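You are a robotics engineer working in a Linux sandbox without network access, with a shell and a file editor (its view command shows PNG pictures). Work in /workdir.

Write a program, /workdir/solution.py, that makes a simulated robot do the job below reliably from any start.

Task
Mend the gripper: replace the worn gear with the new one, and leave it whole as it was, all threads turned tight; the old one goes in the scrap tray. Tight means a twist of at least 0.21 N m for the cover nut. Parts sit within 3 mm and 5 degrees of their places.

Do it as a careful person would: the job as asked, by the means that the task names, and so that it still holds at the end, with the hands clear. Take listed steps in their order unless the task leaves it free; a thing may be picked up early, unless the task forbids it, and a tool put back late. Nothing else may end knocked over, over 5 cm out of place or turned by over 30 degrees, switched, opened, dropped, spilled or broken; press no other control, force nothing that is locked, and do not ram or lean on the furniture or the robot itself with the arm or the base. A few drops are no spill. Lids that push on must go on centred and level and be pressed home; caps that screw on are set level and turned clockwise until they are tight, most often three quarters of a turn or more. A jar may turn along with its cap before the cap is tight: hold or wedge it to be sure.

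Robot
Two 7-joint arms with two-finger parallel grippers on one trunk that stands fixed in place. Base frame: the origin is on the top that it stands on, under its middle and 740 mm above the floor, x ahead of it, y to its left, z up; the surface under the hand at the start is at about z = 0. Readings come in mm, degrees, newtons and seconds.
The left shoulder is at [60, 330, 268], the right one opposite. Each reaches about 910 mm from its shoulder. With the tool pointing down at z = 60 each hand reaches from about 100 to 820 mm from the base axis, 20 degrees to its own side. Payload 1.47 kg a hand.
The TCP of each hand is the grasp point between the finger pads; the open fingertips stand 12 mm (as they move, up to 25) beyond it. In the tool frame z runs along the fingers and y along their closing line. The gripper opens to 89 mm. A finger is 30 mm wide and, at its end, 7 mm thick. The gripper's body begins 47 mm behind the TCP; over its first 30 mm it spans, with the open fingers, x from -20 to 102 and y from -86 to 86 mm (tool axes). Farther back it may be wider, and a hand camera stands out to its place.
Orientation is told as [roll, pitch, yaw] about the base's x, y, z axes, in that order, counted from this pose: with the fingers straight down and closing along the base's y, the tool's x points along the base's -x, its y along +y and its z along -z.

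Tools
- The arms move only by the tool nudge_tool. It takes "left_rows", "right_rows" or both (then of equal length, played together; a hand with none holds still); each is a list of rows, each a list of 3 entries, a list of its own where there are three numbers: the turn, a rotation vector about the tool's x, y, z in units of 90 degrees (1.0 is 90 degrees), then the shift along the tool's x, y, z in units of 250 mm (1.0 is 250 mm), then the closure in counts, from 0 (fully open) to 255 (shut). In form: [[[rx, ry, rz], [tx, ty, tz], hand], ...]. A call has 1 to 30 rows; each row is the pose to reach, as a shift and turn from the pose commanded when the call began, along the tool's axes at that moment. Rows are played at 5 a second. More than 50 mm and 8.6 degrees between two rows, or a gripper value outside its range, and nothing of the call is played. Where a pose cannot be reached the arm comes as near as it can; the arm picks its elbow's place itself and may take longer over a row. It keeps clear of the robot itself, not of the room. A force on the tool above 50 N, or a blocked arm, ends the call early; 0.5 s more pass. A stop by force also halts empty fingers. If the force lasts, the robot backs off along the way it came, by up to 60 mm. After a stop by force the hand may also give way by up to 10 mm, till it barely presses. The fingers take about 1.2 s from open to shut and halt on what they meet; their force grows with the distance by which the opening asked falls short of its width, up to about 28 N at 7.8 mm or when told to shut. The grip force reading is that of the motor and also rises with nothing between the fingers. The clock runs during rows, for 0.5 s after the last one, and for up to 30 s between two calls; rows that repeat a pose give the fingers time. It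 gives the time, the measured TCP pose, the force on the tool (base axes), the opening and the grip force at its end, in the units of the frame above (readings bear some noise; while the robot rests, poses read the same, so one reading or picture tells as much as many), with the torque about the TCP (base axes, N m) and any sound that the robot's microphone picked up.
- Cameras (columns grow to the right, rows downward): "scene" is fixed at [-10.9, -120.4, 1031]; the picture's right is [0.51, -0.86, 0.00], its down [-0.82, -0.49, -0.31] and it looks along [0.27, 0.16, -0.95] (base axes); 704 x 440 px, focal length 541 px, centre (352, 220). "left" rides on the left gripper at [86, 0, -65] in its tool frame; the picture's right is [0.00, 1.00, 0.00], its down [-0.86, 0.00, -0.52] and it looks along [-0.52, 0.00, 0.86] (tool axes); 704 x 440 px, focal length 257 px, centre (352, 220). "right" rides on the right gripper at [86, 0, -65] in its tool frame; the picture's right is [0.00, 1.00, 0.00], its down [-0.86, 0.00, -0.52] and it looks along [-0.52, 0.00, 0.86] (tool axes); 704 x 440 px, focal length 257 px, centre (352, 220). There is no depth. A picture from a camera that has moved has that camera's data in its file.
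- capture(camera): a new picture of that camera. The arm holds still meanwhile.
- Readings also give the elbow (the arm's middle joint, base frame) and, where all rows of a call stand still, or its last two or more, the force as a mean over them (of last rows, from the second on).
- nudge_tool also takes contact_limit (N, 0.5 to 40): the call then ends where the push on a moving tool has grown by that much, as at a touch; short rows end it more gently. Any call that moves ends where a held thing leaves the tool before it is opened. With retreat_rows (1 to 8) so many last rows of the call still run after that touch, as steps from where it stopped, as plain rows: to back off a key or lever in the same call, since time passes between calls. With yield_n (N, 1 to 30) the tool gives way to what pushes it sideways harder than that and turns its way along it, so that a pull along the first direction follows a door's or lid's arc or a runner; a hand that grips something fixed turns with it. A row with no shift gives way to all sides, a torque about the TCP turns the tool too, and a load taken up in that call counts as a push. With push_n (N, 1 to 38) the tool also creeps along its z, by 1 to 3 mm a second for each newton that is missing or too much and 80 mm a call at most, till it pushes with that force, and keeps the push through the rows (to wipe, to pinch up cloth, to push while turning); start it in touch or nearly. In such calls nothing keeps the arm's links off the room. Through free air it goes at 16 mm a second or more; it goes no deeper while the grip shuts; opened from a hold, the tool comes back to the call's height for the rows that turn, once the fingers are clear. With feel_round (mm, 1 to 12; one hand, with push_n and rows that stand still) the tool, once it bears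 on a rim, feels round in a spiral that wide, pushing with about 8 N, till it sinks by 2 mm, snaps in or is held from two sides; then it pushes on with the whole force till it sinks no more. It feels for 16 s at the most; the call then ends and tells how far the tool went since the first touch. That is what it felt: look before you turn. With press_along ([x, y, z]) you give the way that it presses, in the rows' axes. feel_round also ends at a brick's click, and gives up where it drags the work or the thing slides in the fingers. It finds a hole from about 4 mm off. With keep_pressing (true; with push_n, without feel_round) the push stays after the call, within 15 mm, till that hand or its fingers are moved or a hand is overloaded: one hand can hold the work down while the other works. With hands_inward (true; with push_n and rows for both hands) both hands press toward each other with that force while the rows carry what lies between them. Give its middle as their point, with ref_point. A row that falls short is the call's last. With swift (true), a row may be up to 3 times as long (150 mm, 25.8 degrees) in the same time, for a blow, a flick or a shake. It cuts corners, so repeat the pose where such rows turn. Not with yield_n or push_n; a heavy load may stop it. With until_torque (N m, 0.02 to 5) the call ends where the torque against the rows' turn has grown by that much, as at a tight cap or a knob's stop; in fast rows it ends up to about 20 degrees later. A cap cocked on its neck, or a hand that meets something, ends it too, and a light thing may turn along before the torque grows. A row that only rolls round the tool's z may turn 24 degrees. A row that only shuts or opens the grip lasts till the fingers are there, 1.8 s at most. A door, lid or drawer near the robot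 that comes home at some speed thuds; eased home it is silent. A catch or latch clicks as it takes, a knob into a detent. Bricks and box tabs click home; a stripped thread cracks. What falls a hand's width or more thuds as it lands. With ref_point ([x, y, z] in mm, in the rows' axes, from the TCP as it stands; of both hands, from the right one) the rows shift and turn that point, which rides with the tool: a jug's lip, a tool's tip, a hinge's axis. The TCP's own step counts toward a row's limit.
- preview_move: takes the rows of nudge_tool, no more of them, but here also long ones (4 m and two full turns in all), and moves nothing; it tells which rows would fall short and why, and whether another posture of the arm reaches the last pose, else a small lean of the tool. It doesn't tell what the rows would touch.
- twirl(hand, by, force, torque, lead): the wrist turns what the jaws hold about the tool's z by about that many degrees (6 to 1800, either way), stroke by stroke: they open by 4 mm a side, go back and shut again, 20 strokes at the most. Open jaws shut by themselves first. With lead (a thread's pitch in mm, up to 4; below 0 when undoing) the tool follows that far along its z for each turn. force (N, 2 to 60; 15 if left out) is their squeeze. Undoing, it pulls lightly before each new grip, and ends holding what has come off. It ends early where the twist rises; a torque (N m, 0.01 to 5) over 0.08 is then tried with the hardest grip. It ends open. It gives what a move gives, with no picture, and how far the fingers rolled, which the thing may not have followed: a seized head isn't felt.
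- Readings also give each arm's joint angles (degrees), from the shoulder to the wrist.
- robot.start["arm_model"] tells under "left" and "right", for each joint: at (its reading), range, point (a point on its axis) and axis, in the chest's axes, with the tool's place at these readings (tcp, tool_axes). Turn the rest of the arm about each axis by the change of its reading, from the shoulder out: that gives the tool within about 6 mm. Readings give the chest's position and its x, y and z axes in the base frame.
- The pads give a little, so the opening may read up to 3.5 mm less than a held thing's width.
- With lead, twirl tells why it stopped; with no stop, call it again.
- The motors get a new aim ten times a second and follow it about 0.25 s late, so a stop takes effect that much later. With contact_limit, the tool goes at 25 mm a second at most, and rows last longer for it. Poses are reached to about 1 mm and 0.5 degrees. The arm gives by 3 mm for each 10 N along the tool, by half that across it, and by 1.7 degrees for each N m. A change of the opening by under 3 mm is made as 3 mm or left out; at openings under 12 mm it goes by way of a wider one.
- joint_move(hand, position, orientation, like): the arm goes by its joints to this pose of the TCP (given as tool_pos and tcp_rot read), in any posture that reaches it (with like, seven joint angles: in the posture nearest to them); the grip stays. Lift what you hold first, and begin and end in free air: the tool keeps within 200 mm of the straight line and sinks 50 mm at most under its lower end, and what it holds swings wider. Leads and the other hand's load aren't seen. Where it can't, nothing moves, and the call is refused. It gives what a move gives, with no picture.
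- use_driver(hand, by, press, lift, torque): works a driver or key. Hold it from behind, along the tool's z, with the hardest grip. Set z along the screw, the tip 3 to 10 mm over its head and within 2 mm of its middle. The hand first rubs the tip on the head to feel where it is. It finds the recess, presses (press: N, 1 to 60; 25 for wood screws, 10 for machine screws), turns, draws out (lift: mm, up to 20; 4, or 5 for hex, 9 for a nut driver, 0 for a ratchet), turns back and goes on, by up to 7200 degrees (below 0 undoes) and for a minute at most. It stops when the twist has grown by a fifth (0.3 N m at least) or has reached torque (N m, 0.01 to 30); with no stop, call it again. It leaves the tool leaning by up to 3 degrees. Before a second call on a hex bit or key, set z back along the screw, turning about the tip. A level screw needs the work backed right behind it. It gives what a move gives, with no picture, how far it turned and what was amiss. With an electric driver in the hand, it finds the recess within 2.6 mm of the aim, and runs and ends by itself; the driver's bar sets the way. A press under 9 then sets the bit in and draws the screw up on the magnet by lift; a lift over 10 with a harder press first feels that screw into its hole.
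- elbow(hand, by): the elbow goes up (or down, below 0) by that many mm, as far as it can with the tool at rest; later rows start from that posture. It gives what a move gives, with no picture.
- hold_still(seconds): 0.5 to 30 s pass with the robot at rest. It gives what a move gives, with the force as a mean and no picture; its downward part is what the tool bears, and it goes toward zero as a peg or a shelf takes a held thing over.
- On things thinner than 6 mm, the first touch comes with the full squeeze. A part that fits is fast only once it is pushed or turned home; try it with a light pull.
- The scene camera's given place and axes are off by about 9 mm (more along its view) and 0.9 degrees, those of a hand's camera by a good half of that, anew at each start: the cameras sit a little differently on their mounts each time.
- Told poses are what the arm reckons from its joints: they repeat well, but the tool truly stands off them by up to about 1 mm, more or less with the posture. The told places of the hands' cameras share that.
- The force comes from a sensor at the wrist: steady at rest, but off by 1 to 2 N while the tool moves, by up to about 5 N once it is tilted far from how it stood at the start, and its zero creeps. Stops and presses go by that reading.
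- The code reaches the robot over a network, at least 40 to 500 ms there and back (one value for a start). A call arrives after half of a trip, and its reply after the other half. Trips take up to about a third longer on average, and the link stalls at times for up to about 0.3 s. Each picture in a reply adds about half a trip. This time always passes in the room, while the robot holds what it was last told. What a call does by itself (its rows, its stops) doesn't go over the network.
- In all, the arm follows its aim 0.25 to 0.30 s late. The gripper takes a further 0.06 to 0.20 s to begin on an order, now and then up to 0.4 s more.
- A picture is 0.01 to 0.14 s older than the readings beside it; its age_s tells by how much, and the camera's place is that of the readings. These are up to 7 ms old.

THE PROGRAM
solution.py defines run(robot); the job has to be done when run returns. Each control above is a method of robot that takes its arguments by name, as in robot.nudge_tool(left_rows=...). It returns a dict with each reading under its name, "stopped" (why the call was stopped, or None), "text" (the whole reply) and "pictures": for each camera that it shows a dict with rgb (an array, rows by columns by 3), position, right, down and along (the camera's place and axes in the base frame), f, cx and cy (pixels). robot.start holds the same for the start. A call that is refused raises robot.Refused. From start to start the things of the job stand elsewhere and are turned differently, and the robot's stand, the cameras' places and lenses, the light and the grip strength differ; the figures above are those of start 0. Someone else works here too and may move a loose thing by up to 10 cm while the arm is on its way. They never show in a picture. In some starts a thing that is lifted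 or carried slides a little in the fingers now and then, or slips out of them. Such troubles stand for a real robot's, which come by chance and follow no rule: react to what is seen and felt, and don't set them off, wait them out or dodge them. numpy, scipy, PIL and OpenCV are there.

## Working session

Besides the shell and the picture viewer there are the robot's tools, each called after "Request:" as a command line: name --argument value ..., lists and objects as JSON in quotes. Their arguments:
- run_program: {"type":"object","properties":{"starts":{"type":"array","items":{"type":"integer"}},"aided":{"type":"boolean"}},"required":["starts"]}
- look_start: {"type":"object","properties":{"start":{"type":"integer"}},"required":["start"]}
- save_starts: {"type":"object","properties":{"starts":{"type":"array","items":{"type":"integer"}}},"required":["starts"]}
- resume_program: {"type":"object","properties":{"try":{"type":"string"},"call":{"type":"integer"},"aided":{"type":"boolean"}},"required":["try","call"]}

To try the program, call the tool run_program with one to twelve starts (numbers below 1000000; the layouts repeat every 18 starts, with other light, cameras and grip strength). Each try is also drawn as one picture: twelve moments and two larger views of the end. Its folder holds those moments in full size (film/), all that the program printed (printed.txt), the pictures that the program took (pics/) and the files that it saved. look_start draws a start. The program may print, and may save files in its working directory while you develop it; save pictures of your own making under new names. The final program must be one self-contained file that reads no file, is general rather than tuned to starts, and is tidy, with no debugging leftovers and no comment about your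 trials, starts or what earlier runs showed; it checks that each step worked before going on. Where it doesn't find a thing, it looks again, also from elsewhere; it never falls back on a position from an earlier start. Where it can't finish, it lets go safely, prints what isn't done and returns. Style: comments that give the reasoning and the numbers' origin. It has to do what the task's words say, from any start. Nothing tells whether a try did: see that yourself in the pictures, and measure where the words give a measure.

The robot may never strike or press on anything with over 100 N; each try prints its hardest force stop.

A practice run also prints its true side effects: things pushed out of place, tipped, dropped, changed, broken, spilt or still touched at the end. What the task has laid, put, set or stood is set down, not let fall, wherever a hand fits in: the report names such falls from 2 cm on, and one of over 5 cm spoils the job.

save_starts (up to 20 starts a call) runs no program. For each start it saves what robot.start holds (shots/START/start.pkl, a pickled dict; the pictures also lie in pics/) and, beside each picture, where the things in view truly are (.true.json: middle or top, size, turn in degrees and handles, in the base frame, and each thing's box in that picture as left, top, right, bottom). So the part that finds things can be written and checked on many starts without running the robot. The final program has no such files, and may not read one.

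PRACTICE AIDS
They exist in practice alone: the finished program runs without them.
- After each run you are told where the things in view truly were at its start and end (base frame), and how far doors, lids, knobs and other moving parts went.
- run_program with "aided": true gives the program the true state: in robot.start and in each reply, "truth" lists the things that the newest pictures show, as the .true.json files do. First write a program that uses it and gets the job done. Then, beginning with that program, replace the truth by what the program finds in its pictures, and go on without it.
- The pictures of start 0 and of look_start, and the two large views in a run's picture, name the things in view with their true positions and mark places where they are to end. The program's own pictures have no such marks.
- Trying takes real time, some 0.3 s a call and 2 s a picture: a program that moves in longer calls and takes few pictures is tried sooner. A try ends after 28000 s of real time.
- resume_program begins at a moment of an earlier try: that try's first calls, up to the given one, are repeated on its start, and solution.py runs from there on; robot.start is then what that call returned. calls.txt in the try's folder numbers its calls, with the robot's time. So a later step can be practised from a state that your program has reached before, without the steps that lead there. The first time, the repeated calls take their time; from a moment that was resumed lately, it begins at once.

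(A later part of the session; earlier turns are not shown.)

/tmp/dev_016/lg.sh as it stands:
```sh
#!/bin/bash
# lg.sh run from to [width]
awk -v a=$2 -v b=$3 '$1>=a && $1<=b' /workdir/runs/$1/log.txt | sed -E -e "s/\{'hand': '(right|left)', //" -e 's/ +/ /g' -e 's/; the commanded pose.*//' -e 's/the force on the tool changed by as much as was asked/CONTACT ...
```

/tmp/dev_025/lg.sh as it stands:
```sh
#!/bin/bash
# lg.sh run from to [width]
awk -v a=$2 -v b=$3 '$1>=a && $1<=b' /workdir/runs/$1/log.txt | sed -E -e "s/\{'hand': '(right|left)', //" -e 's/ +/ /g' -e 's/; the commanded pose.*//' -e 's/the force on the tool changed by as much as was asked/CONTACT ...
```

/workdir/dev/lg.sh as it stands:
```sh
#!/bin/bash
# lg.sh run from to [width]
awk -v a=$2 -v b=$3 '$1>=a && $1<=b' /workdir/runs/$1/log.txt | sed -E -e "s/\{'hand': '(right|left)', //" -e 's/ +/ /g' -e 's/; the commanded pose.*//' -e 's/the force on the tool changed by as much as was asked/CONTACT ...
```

Request:
run_program --starts '[30,31,32,33,34,35,36,37,38,39,40,41]'

```text
start 30: the program ran to its end; ended at 1093 s after 212 calls; force stops 0; side effects: none; picture: runs/025_start30/film.png
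truly, at the start (base frame, mm): short jaw middle [316.0, 102.0, 46.0], turned -90.0 degrees; long jaw middle [337.0, 137.0, 46.0], turned -90.0 degrees; new gear middle [397.0, 278.0, 11.0], turned 144.0 degrees; gripper cover middle [375.0, 120.0, 60.0], turned -90.0 degrees; cover nut middle [375.0, 182.0, 63.0], turned -90.0 degrees; cover nut middle [375.0, 58.0, 63.0], turned -90.0 degrees; grip scrap top [335.0, -260.0, 4.0], turned -90.0 degrees; gripper leaflet middle [590.0, 6.0, 133.0], turned -110.0 degrees; scrap tray middle [335.0, -260.0, 15.0], turned -90.0 degrees
truly, at the end (base frame, mm): short jaw middle [316.0, 103.0, 46.0], turned -90.0 degrees; long jaw middle [337.0, 137.0, 46.0], turned -90.0 degrees; new gear middle [375.0, 120.0, 50.0], turned 150.0 degrees; gripper cover middle [375.0, 120.0, 60.0], turned -90.0 degrees; cover nut middle [375.0, 182.0, 62.0], turned -145.0 degrees; cover nut middle [375.0, 58.0, 62.0], turned -132.0 degrees; gripper leaflet middle [590.0, 6.0, 133.0], turned -110.0 degrees
calls 212 t 1092.7

start 31: the program ran to its end; ended at 1106 s after 229 calls; force stops 0; side effects: none; picture: runs/025_start31/film.png
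truly, at the start (base frame, mm): short jaw middle [166.0, 152.0, 46.0], turned -90.0 degrees; long jaw middle [187.0, 187.0, 46.0], turned -90.0 degrees; new gear middle [218.0, 417.0, 11.0], turned 174.0 degrees; gripper cover middle [225.0, 170.0, 60.0], turned -90.0 degrees; cover nut middle [225.0, 232.0, 63.0], turned -90.0 degrees; cover nut middle [225.0, 108.0, 63.0], turned -90.0 degrees; grip scrap top [185.0, -210.0, 4.0], turned -90.0 degrees; gripper leaflet middle [440.0, 273.0, 133.0], turned -81.0 degrees
truly, at the end (base frame, mm): short jaw middle [166.0, 152.0, 46.0], turned -90.0 degrees; long jaw middle [187.0, 187.0, 46.0], turned -90.0 degrees; new gear middle [225.0, 170.0, 50.0], turned 89.0 degrees; gripper cover middle [225.0, 170.0, 60.0], turned -90.0 degrees; cover nut middle [225.0, 232.0, 62.0], turned 60.0 degrees; cover nut middle [225.0, 108.0, 62.0], turned -133.0 degrees; worn gear middle [189.0, -211.0, 15.0], turned -119.0 degrees; grip scrap top [185.0, -210.0, 4.0], turned -90.0 degrees; gripper leaflet middle [440.0, 273.0, 133.0], turned -81.0 degrees
calls 229 t 1106.0

start 32: the program ran to its end; ended at 45 s after 24 calls; force stops 0; side effects: none; picture: runs/025_start32/film.png
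truly, at the start (base frame, mm): short jaw middle [316.0, 102.0, 46.0], turned -90.0 degrees; long jaw middle [337.0, 137.0, 46.0], turned -90.0 degrees; new gear middle [268.0, 311.0, 11.0], turned -1.0 degrees; gripper cover middle [375.0, 120.0, 60.0], turned -90.0 degrees; cover nut middle [375.0, 182.0, 63.0], turned -90.0 degrees; cover nut middle [375.0, 58.0, 63.0], turned -90.0 degrees; grip scrap top [335.0, -260.0, 4.0], turned -90.0 degrees; gripper leaflet middle [609.0, 114.0, 133.0], turned -87.0 degrees; scrap tray middle [335.0, -260.0, 15.0], turned -90.0 degrees
truly, at the end (base frame, mm): short jaw middle [316.0, 102.0, 46.0], turned -90.0 degrees; long jaw middle [337.0, 137.0, 46.0], turned -90.0 degrees; new gear middle [268.0, 311.0, 11.0], turned -1.0 degrees; gripper cover middle [375.0, 120.0, 60.0], turned -90.0 degrees; cover nut middle [375.0, 182.0, 63.0], turned -90.0 degrees; cover nut middle [375.0, 58.0, 63.0], turned -90.0 degrees; grip scrap top [335.0, -260.0, 4.0], turned -90.0 degrees; gripper leaflet middle [609.0, 114.0, 133.0], turned -87.0 degrees
Stopped: the right camera's pictures do not fit the gripper. Not done: find the things, fetch the new gear, take off the first nut, take off the second nut, take off the cover, scrap the worn gear, put in the new gear, check the jaws, put on the cover, screw on the first nut, screw on the second nut.
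calls 24 t 44.8

start 33: the program ran to its end; ended at 1326 s after 382 calls; force stops 0; side effects: none; picture: runs/025_start33/film.png
truly, at the start (base frame, mm): short jaw middle [216.0, 152.0, 46.0], turned -90.0 degrees; long jaw middle [237.0, 187.0, 46.0], turned -90.0 degrees; new gear middle [253.0, 401.0, 11.0], turned 114.0 degrees; gripper cover middle [275.0, 170.0, 60.0], turned -90.0 degrees; cover nut middle [275.0, 232.0, 63.0], turned -90.0 degrees; cover nut middle [275.0, 108.0, 63.0], turned -90.0 degrees; grip scrap top [235.0, -210.0, 4.0], turned -90.0 degrees; gripper leaflet middle [516.0, 267.0, 133.0], turned -82.0 degrees; scrap tray middle [235.0, -210.0, 15.0], turned -90.0 degrees
truly, at the end (base frame, mm): short jaw middle [216.0, 153.0, 46.0], turned -90.0 degrees; long jaw middle [237.0, 187.0, 46.0], turned -90.0 degrees; new gear middle [275.0, 170.0, 50.0], turned 29.0 degrees; gripper cover middle [275.0, 170.0, 60.0], turned -90.0 degrees; cover nut middle [191.0, -94.0, 13.0], turned 43.0 degrees; cover nut middle [275.0, 108.0, 62.0], turned -136.0 degrees; worn gear middle [236.0, -211.0, 15.0], turned -120.0 degrees; grip scrap top [235.0, -210.0, 4.0], turned -90.0 degrees; scrap tray middle [235.0, -210.0, 15.0], turned -90.0 degrees; gripper leaflet middle [516.0, 267.0, 133.0], turned -82.0 degrees
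Stopped: the fallen second nut cannot be set upright. Not done: screw on the second nut.
calls 382 t 1325.8

start 34: the program ran to its end; ended at 1098 s after 213 calls; force stops 0; side effects: none; picture: runs/025_start34/film.png
truly, at the start (base frame, mm): short jaw middle [316.0, 103.0, 46.0], turned -90.0 degrees; long jaw middle [336.0, 137.0, 46.0], turned -90.0 degrees; new gear middle [446.0, 615.0, 11.0], turned -159.0 degrees; gripper cover middle [375.0, 120.0, 60.0], turned -90.0 degrees; cover nut middle [375.0, 182.0, 63.0], turned -90.0 degrees; cover nut middle [375.0, 58.0, 63.0], turned -90.0 degrees; grip scrap top [335.0, -260.0, 4.0], turned -90.0 degrees; gripper leaflet middle [609.0, 77.0, 133.0], turned -102.0 degrees; scrap tray middle [335.0, -260.0, 15.0], turned -90.0 degrees
truly, at the end (base frame, mm): short jaw middle [316.0, 102.0, 46.0], turned -90.0 degrees; long jaw middle [337.0, 137.0, 46.0], turned -90.0 degrees; new gear middle [375.0, 120.0, 50.0], turned -151.0 degrees; gripper cover middle [375.0, 121.0, 60.0], turned -90.0 degrees; cover nut middle [375.0, 182.0, 62.0], turned -114.0 degrees; cover nut middle [375.0, 58.0, 62.0], turned -132.0 degrees; worn gear middle [335.0, -260.0, 15.0], turned -131.0 degrees; grip scrap top [335.0, -260.0, 4.0], turned -90.0 degrees; gripper leaflet middle [609.0, 77.0, 133.0], turned -102.0 degrees
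calls 213 t 1097.3

start 35: the program ran to its end; ended at 1054 s after 212 calls; force stops 0; side effects: none; picture: runs/025_start35/film.png
truly, at the start (base frame, mm): short jaw middle [216.0, 102.0, 46.0], turned -90.0 degrees; long jaw middle [237.0, 137.0, 46.0], turned -90.0 degrees; new gear middle [208.0, 364.0, 11.0], turned -133.0 degrees; gripper cover middle [275.0, 120.0, 60.0], turned -90.0 degrees; cover nut middle [275.0, 182.0, 63.0], turned -90.0 degrees; cover nut middle [275.0, 58.0, 63.0], turned -90.0 degrees; grip scrap top [235.0, -260.0, 4.0], turned -90.0 degrees; gripper leaflet middle [544.0, -6.0, 133.0], turned -89.0 degrees
truly, at the end (base frame, mm): short jaw middle [216.0, 102.0, 46.0], turned -90.0 degrees; long jaw middle [237.0, 137.0, 46.0], turned -90.0 degrees; new gear middle [275.0, 120.0, 50.0], turned -180.0 degrees; gripper cover middle [275.0, 120.0, 60.0], turned -90.0 degrees; cover nut middle [275.0, 182.0, 62.0], turned -173.0 degrees; cover nut middle [275.0, 58.0, 62.0], turned 50.0 degrees; worn gear middle [236.0, -260.0, 15.0], turned -132.0 degrees; grip scrap top [235.0, -260.0, 4.0], turned -90.0 degrees; gripper leaflet middle [544.0, -6.0, 133.0], turned -89.0 degrees
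calls 212 t 1054.2

start 36: the program ran to its end; ended at 1072 s after 242 calls; force stops 0; side effects: none; picture: runs/025_start36/film.png
truly, at the start (base frame, mm): short jaw middle [316.0, 102.0, 46.0], turned -90.0 degrees; long jaw middle [337.0, 137.0, 46.0], turned -90.0 degrees; new gear middle [202.0, 304.0, 11.0], turned -178.0 degrees; gripper cover middle [375.0, 120.0, 60.0], turned -90.0 degrees; cover nut middle [375.0, 182.0, 63.0], turned -90.0 degrees; cover nut middle [375.0, 58.0, 63.0], turned -90.0 degrees; grip scrap top [335.0, -260.0, 4.0], turned -90.0 degrees; gripper leaflet middle [608.0, 202.0, 133.0], turned -84.0 degrees; scrap tray middle [335.0, -260.0, 15.0], turned -90.0 degrees
truly, at the end (base frame, mm): short jaw middle [316.0, 102.0, 46.0], turned -90.0 degrees; long jaw middle [337.0, 137.0, 46.0], turned -90.0 degrees; new gear middle [375.0, 120.0, 50.0], turned 150.0 degrees; gripper cover middle [375.0, 120.0, 60.0], turned -90.0 degrees; cover nut middle [375.0, 182.0, 62.0], turned 67.0 degrees; cover nut middle [375.0, 58.0, 62.0], turned 74.0 degrees; worn gear middle [334.0, -261.0, 15.0], turned -131.0 degrees; grip scrap top [335.0, -260.0, 4.0], turned -90.0 degrees; gripper leaflet middle [608.0, 202.0, 133.0], turned -84.0 degrees
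calls 242 t 1072.0

start 37: the program ran to its end; ended at 1081 s after 208 calls; force stops 0; side effects: none; picture: runs/025_start37/film.png
truly, at the start (base frame, mm): short jaw middle [292.0, -128.0, 46.0], turned -45.0 degrees; long jaw middle [282.0, -89.0, 46.0], turned -45.0 degrees; new gear middle [153.0, 227.0, 11.0], turned 8.0 degrees; gripper cover middle [322.0, -74.0, 60.0], turned -45.0 degrees; cover nut middle [278.0, -30.0, 63.0], turned -45.0 degrees; cover nut middle [366.0, -118.0, 63.0], turned -45.0 degrees; grip scrap top [562.0, -371.0, 4.0], turned -45.0 degrees; gripper leaflet middle [566.0, 13.0, 133.0], turned -58.0 degrees; scrap tray middle [562.0, -371.0, 15.0], turned -45.0 degrees
truly, at the end (base frame, mm): short jaw middle [292.0, -128.0, 46.0], turned -45.0 degrees; long jaw middle [282.0, -89.0, 46.0], turned -45.0 degrees; new gear middle [322.0, -74.0, 50.0], turned -76.0 degrees; gripper cover middle [322.0, -75.0, 60.0], turned -45.0 degrees; cover nut middle [278.0, -30.0, 62.0], turned -143.0 degrees; cover nut middle [366.0, -118.0, 62.0], turned -131.0 degrees; worn gear middle [563.0, -371.0, 15.0], turned -94.0 degrees; grip scrap top [562.0, -371.0, 4.0], turned -45.0 degrees; gripper leaflet middle [566.0, 13.0, 133.0], turned -58.0 degrees
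calls 208 t 1080.5

start 38: the program ran to its end; ended at 1147 s after 246 calls; force stops 0; side effects: none; picture: runs/025_start38/film.png
truly, at the start (base frame, mm): short jaw middle [216.0, 102.0, 46.0], turned -90.0 degrees; long jaw middle [237.0, 137.0, 46.0], turned -90.0 degrees; new gear middle [285.0, 369.0, 11.0], turned 107.0 degrees; gripper cover middle [275.0, 120.0, 60.0], turned -90.0 degrees; cover nut middle [275.0, 182.0, 63.0], turned -90.0 degrees; cover nut middle [275.0, 58.0, 63.0], turned -90.0 degrees; gripper leaflet middle [512.0, 87.0, 133.0], turned -88.0 degrees
truly, at the end (base frame, mm): short jaw middle [216.0, 102.0, 46.0], turned -90.0 degrees; long jaw middle [237.0, 137.0, 46.0], turned -90.0 degrees; new gear middle [275.0, 120.0, 50.0], turned 59.0 degrees; gripper cover middle [275.0, 120.0, 60.0], turned -90.0 degrees; cover nut middle [275.0, 182.0, 62.0], turned -170.0 degrees; cover nut middle [275.0, 58.0, 62.0], turned -93.0 degrees; worn gear middle [236.0, -258.0, 15.0], turned -122.0 degrees; grip scrap top [235.0, -260.0, 4.0], turned -90.0 degrees; gripper leaflet middle [512.0, 87.0, 133.0], turned -88.0 degrees
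calls 246 t 1146.7

start 39: the program ran to its end; ended at 1064 s after 193 calls; force stops 0; side effects: none; picture: runs/025_start39/film.png
truly, at the start (base frame, mm): short jaw middle [216.0, 103.0, 46.0], turned -90.0 degrees; long jaw middle [236.0, 137.0, 46.0], turned -90.0 degrees; new gear middle [361.0, 267.0, 11.0], turned -174.0 degrees; gripper cover middle [275.0, 120.0, 60.0], turned -90.0 degrees; cover nut middle [275.0, 182.0, 63.0], turned -90.0 degrees; cover nut middle [275.0, 58.0, 63.0], turned -90.0 degrees; grip scrap top [235.0, -260.0, 4.0], turned -90.0 degrees; gripper leaflet middle [558.0, 19.0, 133.0], turned -88.0 degrees
truly, at the end (base frame, mm): short jaw middle [216.0, 102.0, 46.0], turned -90.0 degrees; long jaw middle [236.0, 137.0, 46.0], turned -90.0 degrees; new gear middle [275.0, 120.0, 50.0], turned -150.0 degrees; gripper cover middle [275.0, 120.0, 60.0], turned -90.0 degrees; cover nut middle [275.0, 182.0, 62.0], turned 57.0 degrees; cover nut middle [275.0, 58.0, 62.0], turned 103.0 degrees; worn gear middle [236.0, -260.0, 15.0], turned -131.0 degrees; grip scrap top [235.0, -260.0, 4.0], turned -90.0 degrees; gripper leaflet middle [558.0, 19.0, 133.0], turned -88.0 degrees
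calls 193 t 1063.4

start 40: the program ran to its end; ended at 1088 s after 209 calls; force stops 0; side effects: none; picture: runs/025_start40/film.png
truly, at the start (base frame, mm): short jaw middle [216.0, 102.0, 46.0], turned -90.0 degrees; long jaw middle [237.0, 137.0, 46.0], turned -90.0 degrees; new gear middle [322.0, 532.0, 11.0], turned -122.0 degrees; gripper cover middle [275.0, 120.0, 60.0], turned -90.0 degrees; cover nut middle [275.0, 182.0, 63.0], turned -90.0 degrees; cover nut middle [275.0, 58.0, 63.0], turned -90.0 degrees; grip scrap top [235.0, -260.0, 4.0], turned -90.0 degrees; gripper leaflet middle [527.0, 45.0, 133.0], turned -92.0 degrees
truly, at the end (base frame, mm): short jaw middle [216.0, 102.0, 46.0], turned -90.0 degrees; long jaw middle [237.0, 137.0, 46.0], turned -90.0 degrees; new gear middle [275.0, 120.0, 50.0], turned -91.0 degrees; gripper cover middle [275.0, 120.0, 60.0], turned -90.0 degrees; cover nut middle [275.0, 182.0, 62.0], turned -172.0 degrees; cover nut middle [275.0, 58.0, 62.0], turned 53.0 degrees; worn gear middle [232.0, -258.0, 15.0], turned -130.0 degrees; grip scrap top [235.0, -260.0, 4.0], turned -90.0 degrees; gripper leaflet middle [527.0, 45.0, 133.0], turned -92.0 degrees
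calls 209 t 1088.3

start 41: the program ran to its end; ended at 1094 s after 231 calls; force stops 0; side effects: none; picture: runs/025_start41/film.png
truly, at the start (base frame, mm): short jaw middle [216.0, 102.0, 46.0], turned -90.0 degrees; long jaw middle [237.0, 137.0, 46.0], turned -90.0 degrees; new gear middle [333.0, 354.0, 11.0], turned 125.0 degrees; gripper cover middle [275.0, 120.0, 60.0], turned -90.0 degrees; cover nut middle [275.0, 182.0, 63.0], turned -90.0 degrees; cover nut middle [275.0, 58.0, 63.0], turned -90.0 degrees; grip scrap top [235.0, -260.0, 4.0], turned -90.0 degrees; gripper leaflet middle [551.0, 0.0, 133.0], turned -93.0 degrees
truly, at the end (base frame, mm): short jaw middle [216.0, 103.0, 46.0], turned -89.0 degrees; long jaw middle [237.0, 137.0, 46.0], turned -90.0 degrees; new gear middle [275.0, 120.0, 50.0], turned 177.0 degrees; gripper cover middle [275.0, 120.0, 60.0], turned -90.0 degrees; cover nut middle [275.0, 182.0, 62.0], turned 60.0 degrees; cover nut middle [275.0, 58.0, 62.0], turned 108.0 degrees; worn gear middle [236.0, -258.0, 15.0], turned -132.0 degrees; grip scrap top [235.0, -260.0, 4.0], turned -90.0 degrees; gripper leaflet middle [551.0, 0.0, 133.0], turned -93.0 degrees
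calls 231 t 1093.9
```

```bash
cd /workdir; python3 dev/sum.py 025; dev/lg.sh 025_start32 0 30 | grep -v "\. nudge" | cut -c1-220
```

```text
025_start30 g 28.8 -880 -910 -550H -910 -900 -530H 1050 1060 112T 1T 1080 1080 10T 21T
      20:bring_near
025_start31 g 28.7 -880 -910 -550H -910 -910 -370H 1050 1050 83T 21T 1080 1080 58T 10T
      22:bring_near 38:grip=False 40:bring_near
025_start32 g 0.2 
      22:! calibrate GiveUp("the right camera's pictures do not fit the gripper")
025_start33 g 23.8 -880 -910 -550H -910 -910 -520 1060 1060 106T 22T
      22:bring_near 76:pull_off 137:insert=False 219:retrieve 221:hunt 229:hunt 246:hunt 254:hunt 261:hunt 275:grip=False 276:hunt 290:grip=False 291:hunt 305:grip=False 306:hunt 320:grip=False 321:hunt 335:grip=False 336:hunt 350:grip=False 351:hunt 365:grip=False 366:hunt 380:grip=False 380:! salvage GiveUp('the fallen second nut cannot be set upright')
025_start34 g 27.5 -880 -910 -550H -910 -900 -530H 1050 1060 86T 1T 1080 1080 16T 29T
      20:bring_near
025_start35 g 28.5 -880 -920 -380H -870 -870 -510H 1070 1080 20T 1T 877 1054 241T 1T
      19:bring_near
025_start36 g 26.5 -910 -910 -370H -910 -900 -360H 1050 1060 107T 11T 1080 1080 10T 21T
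      20:bring_near 128:grip=False 130:find=False 130:bring_near
025_start37 g 28.6 -870 -870 -510H -870 -870 -510H 1060 1060 60T 21T 1060 1060 107T 17T
      20:bring_near
025_start38 g 28.7 -880 -920 -380H -870 -870 -510H 1060 1050 82T 10T 1060 1060 61T 20T
      22:bring_near 38:grip=False 40:bring_near 68:retrieve 70:hunt
025_start39 g 28.4 -920 -920 -380H -870 -870 -600 1050 1050 82T 28T 1060 1060 62T 10T
      51:pull_off
025_start40 g 28.4 -880 -920 -380H -870 -870 -500H 1050 1050 83T 1T 1060 1060 107T 21T
      22:bring_near
025_start41 g 23.6 -920 -920 -380H -870 -870 -600 1050 1050 84T 21T 1060 1060 371T 1T
      22:bring_near 74:pull_off 153:sits_in_hand=False 153:insert=False
 0 0.0 > survey () 
 8 17.7 > spot_fixture ((shot7,shot8)) 
 8 17.7 fit (shot7) ['WHOLE'] [391.58 129.95 -11.25 -0.3 -1.06 0.07] d [ 5.58 -2.05 -11.25 -0.3 -1.06 0.07] sup 0.83 
 8 17.7 fit (shot7) ['WHOLE'] [391.98 130.02 -10.73 -0.58 -1.68 180.04] d [ 5.98 -1.98 -10.73 -0.58 -1.68 0.04] sup 0.56 
 8 17.7 fit (shot8) ['WHOLE'] [364.66 120.17 -5.06 0.32 0.08 -0.06] d [ 2.66 4.17 -5.06 0.32 0.08 -0.06] sup 0.75 
 8 17.7 fit (shot8) ['WHOLE'] [370.97 125.39 -11.17 1.2 -2.24 180.39] d [ 8.97 9.39 -11.17 1.2 -2.24 0.39] sup 0.49 
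 8 17.7 < spot_fixture [391.58 129.95 0. 0. 0. 0.07]
 8 17.7 > spot (shot7,scrap tray) 
 8 17.7 fit (shot7) ['TRAY'] [ 346.63 -240.06 0. 0. 0. 179.73] d [-1.37 -0.06 0. 0. 0. -0.27] sup 0.65 
 8 17.7 < spot [ 346.63 -240.06 0. 0. 0. 179.73]
 8 17.7 > spot (shot7,new gear) 
 8 17.7 fit (shot7) ['GEAR'] [678.02 123.05 0. 0. 0. 147.39] d [5.32 0.45 0. 0. 0. 0.83] sup 0.37 
 8 17.7 fit (shot7) ['GEAR'] [494.4 127.2 0. 0. 0. 46.75] d [ 0.7 -1.2 0. 0. 0. -1.68] sup 0.48 
 8 17.7 fit (shot7) ['GEAR'] [280.97 317.75 0. 0. 0. 28.94] d [-0.03 -0.25 0. 0. 0. 0.5 ] sup 0.87 
 8 17.7 < spot [280.97 317.75 0. 0. 0. 28.94]
 8 17.7 > rest (left) 
 9 21.9 > calibrate (right,model,((0,220,-120),(-62,125,-110),(62,125,-30),(-90,150,30),(62,150,110),(0,125,70))) 
 22 41.1 fit (shot11,shot13,shot15,shot18,shot20,shot22) ['WHOLE'] [378.55 122.87 0.03 0. 0. -1.58] d [-13.03 -7.08 0.03 0. 0. -1.64] sup 0.25 [-7.03 -1.11 2.45 -0.59 0.42 1.12]
 22 41.1 ! calibrate GiveUp("the right camera's pictures do not fit the gripper")
 22 41.1 ! survey GiveUp("the right camera's pictures do not fit the gripper")
 22 41.1 > stand_down () 
```

```bash
cd /workdir; dev/lg.sh 025_start33 208 291 | grep -v " fit (" | cut -c1-200
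```

```text
 208 956.1 . nudge r 4r p [274.4, 108.7, 128.5] [0.1, 0.2, -116.1] w 47.2 g 0.0 F [-0.3, 0.4, 0.2] Tz 0.0 e 545 q [35, 12, 30, 121, -8, 48, 6] 
 208 956.1 > sits_home (first nut) 
 209 957.3 . nudge r 2r p [274.3, 108.3, 149.7] [0.1, 0.1, -116.0] w 47.2 g 0.1 F [0.0, 0.5, 0.3] Tz 0.01 e 549 q [35, 10, 30, 120, -6, 51, 5] 
 210 958.5 . nudge r 2r p [274.4, 108.4, 149.6] [0.1, 0.1, -116.0] w 47.2 g 0.1 F [0.1, 0.5, 0.2] Tz 0.0 e 549 q [35, 10, 30, 120, -6, 51, 5] 
 211 958.5 < sits_home True
 211 958.5 > screw_on (second nut) 
 211 958.5 > set_in (second nut,61.00) 
 211 958.5 > pick (second nut) 
 211 958.5 > find (right,second nut) 
 212 963.4 . nudge r 16r p [338.3, 30.0, 115.1] [0.2, -0.3, 142.6] w 47.2 g 0.0 F [0.3, 0.5, 0.6] Tz 0.0 e 553 q [33, 7, 20, 129, -3, 44, 92] 
 213 963.4 > spot (shot213,second nut) 
 213 963.4 < spot [337.32 30.12 0. 0. 0. 90. ]
 213 963.4 < find True
 213 963.4 > grip (right,second nut,142.60) 
 213 963.4 > reach_for (right,second nut,142.60,0.00) 
 214 965.3 . nudge r 2r p [338.4, 29.9, 115.2] [0.2, -0.3, 142.7] w 47.2 g 0.1 F [0.2, 0.4, 0.7] Tz 0.0 e 553 q [33, 7, 20, 129, -3, 44, 92] 
 215 966.9 . nudge r 4r p [337.6, 30.5, 58.0] [-0.1, 0.1, 142.6] w 47.2 g 0.1 F [0.1, 0.7, 0.6] Tz 0.01 e 540 q [34, 14, 18, 132, -8, 35, 95] 
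 216 969.1 . nudge r 7r {'contact_limit': 8} p [337.8, 29.9, 28.5] [0.0, 0.1, 142.6] w 47.2 g 0.1 F [0.2, 0.7, 0.6] Tz 0.0 e 530 q [35, 18, 17, 132, -10, 31, 97] 
 216 969.1 < reach_for True
 217 971.0 . nudge r 2r p [337.6, 29.8, 28.5] [0.0, 0.1, 142.6] w 27.9 g 22.8 F [0.1, 0.8, 0.8] Tz 0.0 e 530 q [35, 18, 17, 132, -10, 31, 97] 
 217 971.0 < grip True
 217 971.0 > insert (61.00,0.00) 
 217 971.0 > carry (right,[274.71 232.58 61.06 0. 0. 0.04],249.11) 
 218 972.9 . nudge r 4r p [337.9, 29.8, 66.5] [0.0, 0.1, 142.6] w 27.9 g 22.9 F [0.4, 0.1, -0.2] Tz -0.01 e 543 q [34, 13, 18, 131, -7, 37, 95] 
 219 975.3 . nudge r 17r p [282.1, 98.6, 112.0] [0.1, -0.2, -161.0] w 0.0 g 17.2 F [0.3, 0.6, 0.9] Tz 0.01 e 543 q [35, 13, 28, 123, -8, 46, 50] stop@9: the held thing left the tool
 219 975.3 ! carry Dropped()
 219 975.3 ! insert Dropped()
 219 975.3 > retrieve (right) 
 220 976.6 . nudge r 2r p [282.3, 98.9, 115.0] [0.0, -0.1, -161.0] w 0.0 g 17.2 F [0.1, 0.5, 0.4] Tz 0.01 e 544 q [35, 13, 28, 123, -8, 46, 50] 
 220 976.6 > salvage (right,second nut) 
 221 979.0 . nudge r 2r p [282.3, 98.8, 114.8] [0.0, -0.2, -161.0] w 88.8 g 0.1 F [0.0, 0.4, 0.3] Tz 0.01 e 544 q [35, 13, 28, 123, -8, 46, 50] 
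 221 979.0 > hunt (right,second nut) 
 222 980.6 . nudge r 3r p [282.0, 98.1, 170.7] [0.0, -0.1, -161.0] w 88.8 g 0.0 F [0.2, 0.5, 0.4] Tz 0.01 e 553 q [34, 7, 29, 120, -4, 55, 47] 
 223 982.5 . nudge r 5r p [282.3, 98.0, 170.3] [0.0, -0.2, 172.4] w 88.8 g 0.0 F [0.3, 0.6, 0.5] Tz 0.01 e 553 q [36, 7, 27, 120, -4, 54, 73] 
 225 986.2 . nudge r 12r p [282.1, 98.3, 170.1] [0.1, -0.2, -117.3] w 88.8 g 0.1 F [0.1, 0.4, 0.4] Tz 0.01 e 553 q [32, 7, 32, 119, -5, 55, 4] 
 227 989.9 . nudge r 12r p [282.0, 98.2, 169.9] [0.1, 0.0, -47.4] w 88.8 g 0.0 F [-0.1, 0.9, 0.2] Tz 0.01 e 553 q [27, 8, 37, 120, -6, 54, -66] 
 228 989.9 fit_top None
 228 989.9 fit_body [255.25 -41.96 13.75 68.94 57.85 0. ]
 228 989.9 < hunt [255.25 -41.96 13.75 68.94 57.85 0. ]
 229 993.2 . nudge r 2r p [282.0, 98.3, 170.0] [0.1, 0.0, -47.5] w 88.8 g 0.1 F [-0.1, 0.9, 0.1] Tz 0.01 e 553 q [27, 8, 37, 120, -6, 54, -66] 
 229 993.2 > hunt (right,second nut) 
 230 998.6 . nudge r 22r p [256.2, -41.8, 169.9] [0.0, 0.2, 165.9] w 88.8 g 0.0 F [-0.1, 0.8, 0.4] Tz 0.0 e 553 q [18, -24, 37, 146, 17, 55, 56] 
 232 1002.3 . nudge r 12r p [256.5, -42.2, 169.8] [-0.1, 0.1, -124.3] w 88.8 g 0.1 F [-0.2, 0.7, 0.1] Tz 0.01 e 558 q [30, -21, 25, 146, 11, 54, -9] 
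 234 1006.0 . nudge r 12r p [255.3, -42.3, 169.8] [0.0, 0.0, -54.3] w 88.8 g 0.1 F [-0.1, 0.7, 0.2] Tz 0.01 e 561 q [41, -20, 14, 146, 6, 53, -75] 
 235 1006.0 fit_top None
 235 1006.0 fit_body [254.75 -40.91 13.8 77.94 45. 0. ]
 235 1006.0 < hunt [254.75 -40.91 13.8 77.94 45. 0. ]
 235 1006.0 > tip_up (right,second nut) 
 236 1014.5 . nudge r 25r p [260.3, -50.1, 123.2] [0.0, -15.9, 157.2] w 88.8 g 0.1 F [0.0, 0.5, 0.4] Tz 0.04 e 565 q [22, -11, 24, 146, 25, 53, 52] 
 237 1016.8 . nudge r 7r p [260.1, -50.4, 108.5] [0.3, -20.1, 120.1] w 88.8 g 0.1 F [-0.1, 0.5, 0.6] Tz 0.02 e 563 q [21, -16, 25, 155, 42, 42, 74] 
 237 1016.8 > grip (right,second nut,120.00,20) 
 237 1016.8 > reach_for (right,second nut,120.00,20) 
 238 1018.6 . nudge r 2r p [260.1, -50.4, 108.5] [0.3, -20.1, 120.1] w 47.2 g 0.0 F [-0.1, 0.5, 0.6] Tz 0.02 e 563 q [21, -16, 25, 155, 42, 42, 74] 
 239 1020.2 . nudge r 4r p [263.3, -57.2, 64.5] [0.1, -19.7, 119.8] w 47.2 g 0.1 F [-0.2, 0.5, 0.6] Tz 0.02 e 565 q [22, -8, 26, 157, 45, 32, 68] 
 240 1022.7 . nudge r 8r {'contact_limit': 8} p [264.7, -57.3, 34.7] [-0.2, -20.0, 119.9] w 47.2 g 0.1 F [0.1, 0.5, 0.7] Tz 0.03 e 561 q [23, 0, 26, 157, 50, 25, 62] 
 240 1022.7 < reach_for True
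 241 1024.3 . nudge r 2r p [264.7, -57.4, 34.8] [-0.2, -20.0, 119.9] w 27.9 g 23.4 F [-0.1, 0.5, 0.8] Tz 0.03 e 561 q [23, 0, 26, 157, 50, 25, 62] 
 241 1024.3 < grip True
 241 1024.3 > free_spot (second nut,right) {'wanted': 140}
 241 1024.3 < free_spot [410. -80. 0. 0. 0. -0.]
 241 1024.3 > carry (right,[410. -80. 0. 0. 0. -0.],305.53,20) 
 242 1026.7 . nudge r 4r p [264.5, -57.5, 72.4] [-0.2, -20.0, 119.9] w 27.9 g 22.9 F [-0.3, 0.4, 0.0] Tz 0.01 e 565 q [22, -9, 25, 157, 45, 34, 68] 
 243 1028.3 . nudge r 25r p [263.3, -44.8, 73.1] [-0.2, -19.9, 147.3] w 0.0 g 18.4 F [-0.2, 0.8, 0.5] Tz 0.04 e 563 q [21, -3, 24, 149, 32, 42, 53] stop@5: the held thing left the tool
 243 1028.3 ! carry Dropped()
 243 1028.3 > let_go (right,second nut) 
 244 1030.4 . nudge r 2r p [263.0, -44.7, 73.1] [-0.2, -19.9, 147.2] w 47.6 g 0.0 F [-0.2, 0.6, 0.3] Tz 0.03 e 563 q [21, -3, 24, 149, 32, 42, 53] 
 245 1032.0 . nudge r 4r p [263.2, -44.2, 118.0] [-0.2, -19.9, 147.2] w 47.2 g 0.0 F [0.0, 0.7, 0.2] Tz 0.04 e 565 q [21, -10, 24, 147, 31, 51, 56] 
 246 1034.1 . nudge r 2r p [263.3, -44.1, 117.8] [-0.2, -19.9, 147.2] w 88.8 g 0.1 F [-0.1, 0.7, 0.3] Tz 0.04 e 565 q [21, -10, 24, 147, 31, 51, 56] 
 246 1034.1 > hunt (right,second nut) 
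 247 1035.7 . nudge r 3r p [263.3, -44.2, 169.8] [-0.2, -19.9, 147.2] w 88.8 g 0.1 F [-0.4, 0.8, 0.2] Tz 0.04 e 563 q [20, -17, 22, 143, 29, 61, 58] 
 248 1038.0 . nudge r 7r p [256.2, -39.8, 170.6] [-0.1, 0.0, 165.8] w 88.8 g 0.1 F [0.0, 0.7, 0.3] Tz 0.01 e 556 q [23, -22, 31, 146, 14, 54, 59] 
 250 1041.7 . nudge r 12r p [255.7, -40.1, 169.7] [0.0, 0.0, -123.8] w 88.8 g 0.0 F [0.3, 0.4, 0.4] Tz 0.0 e 560 q [35, -20, 20, 146, 9, 53, -7] 
 252 1045.2 . nudge r 11r p [256.3, -40.4, 169.6] [0.2, 0.0, -54.3] w 88.8 g 0.1 F [0.0, 0.6, 0.6] Tz 0.0 e 562 q [45, -19, 10, 146, 4, 53, -73] 
 253 1045.2 fit_top None
 253 1045.2 fit_body [187.25 -87.96 13.75 68.94 57.85 0. ]
 253 1045.2 < hunt [187.25 -87.96 13.75 68.94 57.85 0. ]
 254 1048.8 . nudge r 2r p [256.3, -40.4, 169.7] [0.2, 0.0, -54.4] w 88.8 g 0.0 F [0.0, 0.6, 0.6] Tz 0.0 e 562 q [45, -19, 10, 146, 4, 53, -73] 
 254 1048.8 > hunt (right,second nut) 
 255 1054.0 . nudge r 21r p [188.1, -87.9, 170.5] [0.2, 0.1, 172.4] w 88.8 g 0.1 F [0.0, 0.8, 0.2] Tz 0.0 e 512 q [27, -43, 33, 158, 25, 63, 48] 
 257 1057.6 . nudge r 11r p [188.1, -87.9, 170.4] [-0.1, -0.1, -117.6] w 88.8 g 0.1 F [0.2, 0.6, 0.3] Tz -0.01 e 528 q [42, -39, 19, 158, 14, 59, -12] 
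 259 1061.1 . nudge r 11r p [187.9, -87.9, 170.4] [0.0, 0.0, -47.9] w 88.8 g 0.1 F [0.0, 0.5, -0.1] Tz 0.0 e 534 q [57, -37, 5, 159, 3, 58, -73] 
 260 1061.1 fit_top None
 260 1061.1 fit_body [ 241.28 -214.43 5.25 -26.35 -31.41 0. ]
 260 1061.1 < hunt [ 241.28 -214.43 5.25 -26.35 -31.41 0. ]
 261 1064.6 . nudge r 2r p [187.9, -87.8, 170.5] [0.0, 0.0, -48.0] w 88.8 g 0.1 F [0.1, 0.5, -0.1] Tz 0.0 e 534 q [57, -37, 5, 159, 3, 58, -73] 
 261 1064.6 > hunt (right,second nut) 
 262 1070.6 . nudge r 25r p [253.5, -198.2, 170.2] [-0.1, -0.1, 149.8] w 88.8 g 0.1 F [-0.2, 0.8, 0.2] Tz 0.0 e 488 q [10, -52, 23, 164, 20, 66, 47] 
 263 1071.8 . nudge r 2r p [256.1, -202.3, 169.9] [-0.1, -0.1, 143.1] w 88.8 g 0.2 F [0.0, 0.5, 0.2] Tz 0.0 e 487 q [8, -52, 24, 164, 20, 66, 52] 
 265 1075.5 . nudge r 12r p [256.1, -202.6, 169.5] [-0.1, -0.1, -146.8] w 88.8 g 0.0 F [0.0, 0.7, -0.2] Tz 0.0 e 502 q [24, -48, 8, 165, 7, 63, -6] 
 267 1079.3 . nudge r 12r p [256.4, -202.1, 169.7] [-0.2, 0.1, -76.9] w 88.8 g 0.1 F [-0.1, 0.5, 0.1] Tz 0.0 e 503 q [40, -48, -7, 165, -6, 63, -65] 
 268 1079.3 fit_top None
 268 1079.3 fit_body [ 230.03 -213.44 5.28 -20.5 35.51 0. ]
 268 1079.3 < hunt [ 230.03 -213.44 5.28 -20.5 35.51 0. ]
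 268 1079.3 > tip_up (right,second nut) 
 269 1085.8 . nudge r 15r p [236.2, -209.5, 108.5] [0.0, -20.0, -149.9] w 88.8 g 0.2 F [0.0, 0.9, 0.3] Tz 0.05 e 557 q [23, -24, 11, 159, 6, 64, -1] 
 269 1085.8 > grip (right,second nut,210.00,20) 
 269 1085.8 > reach_for (right,second nut,210.00,20) 
 270 1087.7 . nudge r 2r p [236.5, -209.5, 108.6] [0.0, -20.0, -149.9] w 47.6 g 0.0 F [0.0, 0.8, 0.4] Tz 0.05 e 557 q [23, -24, 11, 159, 6, 64, -1] 
 271 1089.3 . nudge r 4r p [243.4, -206.3, 63.6] [0.0, -20.0, -149.9] w 47.6 g 0.1 F [0.0, 1.2, 0.4] Tz 0.06 e 565 q [22, -14, 12, 160, 5, 54, -1] 
 272 1091.5 . nudge r 7r {'contact_limit': 8} p [242.9, -205.9, 33.8] [0.0, -20.0, -149.9] w 47.6 g 0.0 F [0.3, 1.1, 0.2] Tz 0.06 e 565 q [22, -8, 12, 161, 4, 46, 0] 
 272 1091.5 < reach_for True
 273 1093.3 . nudge r 2r p [243.1, -205.9, 33.8] [0.0, -20.0, -149.9] w 34.8 g 23.1 F [0.1, 1.1, 0.3] Tz 0.05 e 565 q [22, -8, 12, 161, 4, 46, 0] 
 273 1093.3 > let_go (right,second nut) 
 274 1095.0 . nudge r 2r p [243.0, -205.9, 33.8] [0.0, -20.0, -149.9] w 47.6 g 0.0 F [0.2, 1.1, 0.0] Tz 0.06 e 565 q [22, -8, 12, 161, 4, 46, 0] 
 275 1097.0 . nudge r 6r p [242.5, -206.0, 115.0] [0.0, -20.0, -149.9] w 47.6 g 0.1 F [-0.2, 1.1, 0.5] Tz 0.06 e 558 q [22, -23, 11, 157, 5, 66, -1] 
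 275 1097.0 < grip False
 276 1099.1 . nudge r 2r p [242.6, -206.0, 114.8] [0.0, -20.0, -149.9] w 88.8 g 0.1 F [-0.2, 1.1, 0.4] Tz 0.07 e 558 q [22, -23, 11, 157, 5, 66, -1] 
 276 1099.1 > hunt (right,second nut) 
 277 1100.7 . nudge r 3r p [243.1, -206.1, 169.8] [0.0, -19.9, -150.0] w 88.8 g 0.0 F [0.2, 0.9, 0.1] Tz 0.05 e 549 q [22, -29, 10, 152, 5, 77, -2] 
 278 1104.3 . nudge r 14r p [251.9, -195.1, 170.2] [0.1, -0.2, 144.8] w 88.8 g 0.0 F [0.3, 0.5, 0.2] Tz 0.0 e 490 q [11, -51, 23, 164, 19, 66, 53] 
 280 1108.0 . nudge r 12r p [251.8, -196.1, 169.8] [0.0, 0.1, -145.2] w 88.8 g 0.1 F [0.3, 0.5, 0.3] Tz 0.01 e 502 q [27, -48, 7, 165, 6, 63, -5] 
 282 1111.7 . nudge r 12r p [252.1, -196.4, 169.5] [0.1, 0.0, -75.1] w 88.8 g 0.0 F [0.0, 0.4, 0.1] Tz 0.0 e 502 q [43, -48, -8, 165, -7, 63, -64] 
 283 1111.7 fit_top None
 283 1111.7 fit_body [ 231.57 -215.28 5.25 -31.41 26.35 0. ]
 283 1111.7 < hunt [ 231.57 -215.28 5.25 -31.41 26.35 0. ]
 283 1111.7 > tip_up (right,second nut) 
 284 1117.6 . nudge r 12r p [236.7, -209.6, 108.6] [0.2, -20.1, -130.4] w 88.8 g 0.1 F [0.1, 1.1, 0.3] Tz 0.05 e 557 q [29, -24, 9, 160, -1, 64, -12] 
 284 1117.6 > grip (right,second nut,230.00,20) 
 284 1117.6 > reach_for (right,second nut,230.00,20) 
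 285 1119.4 . nudge r 2r p [236.6, -209.6, 108.5] [0.2, -20.0, -130.3] w 47.2 g 0.1 F [0.1, 1.2, 0.3] Tz 0.05 e 557 q [29, -24, 9, 160, -1, 64, -12] 
 286 1121.1 . nudge r 4r p [241.1, -204.3, 64.3] [0.1, -20.2, -129.8] w 47.2 g 0.0 F [0.0, 1.1, 0.3] Tz 0.05 e 565 q [29, -14, 10, 161, -2, 53, -10] 
 287 1123.5 . nudge r 8r {'contact_limit': 8} p [241.8, -203.9, 34.4] [0.1, -20.2, -129.8] w 47.2 g 0.0 F [0.2, 1.1, 0.3] Tz 0.04 e 565 q [28, -8, 11, 162, -4, 46, -9] 
 287 1123.5 < reach_for True
 288 1125.1 . nudge r 2r p [241.6, -203.8, 33.9] [0.1, -20.2, -129.8] w 34.5 g 22.6 F [0.1, 1.1, 0.6] Tz 0.05 e 565 q [28, -8, 11, 162, -4, 46, -9] 
 288 1125.1 > let_go (right,second nut) 
 289 1126.8 . nudge r 2r p [241.6, -203.8, 33.9] [0.1, -20.2, -129.8] w 48.0 g 0.0 F [0.1, 1.5, 0.5] Tz 0.06 e 565 q [28, -8, 11, 162, -4, 46, -9] 
 290 1128.8 . nudge r 6r p [241.0, -203.5, 115.1] [0.1, -20.2, -129.8] w 48.0 g 0.1 F [0.4, 1.1, 0.1] Tz 0.03 e 558 q [29, -23, 10, 158, -1, 65, -12] 
 290 1128.8 < grip False
 291 1130.8 . nudge r 2r p [241.0, -203.4, 115.0] [0.1, -20.2, -129.8] w 88.8 g 0.0 F [0.3, 1.1, 0.1] Tz 0.03 e 558 q [29, -23, 10, 158, -1, 65, -12] 
 291 1130.8 > hunt (right,second nut) 
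```

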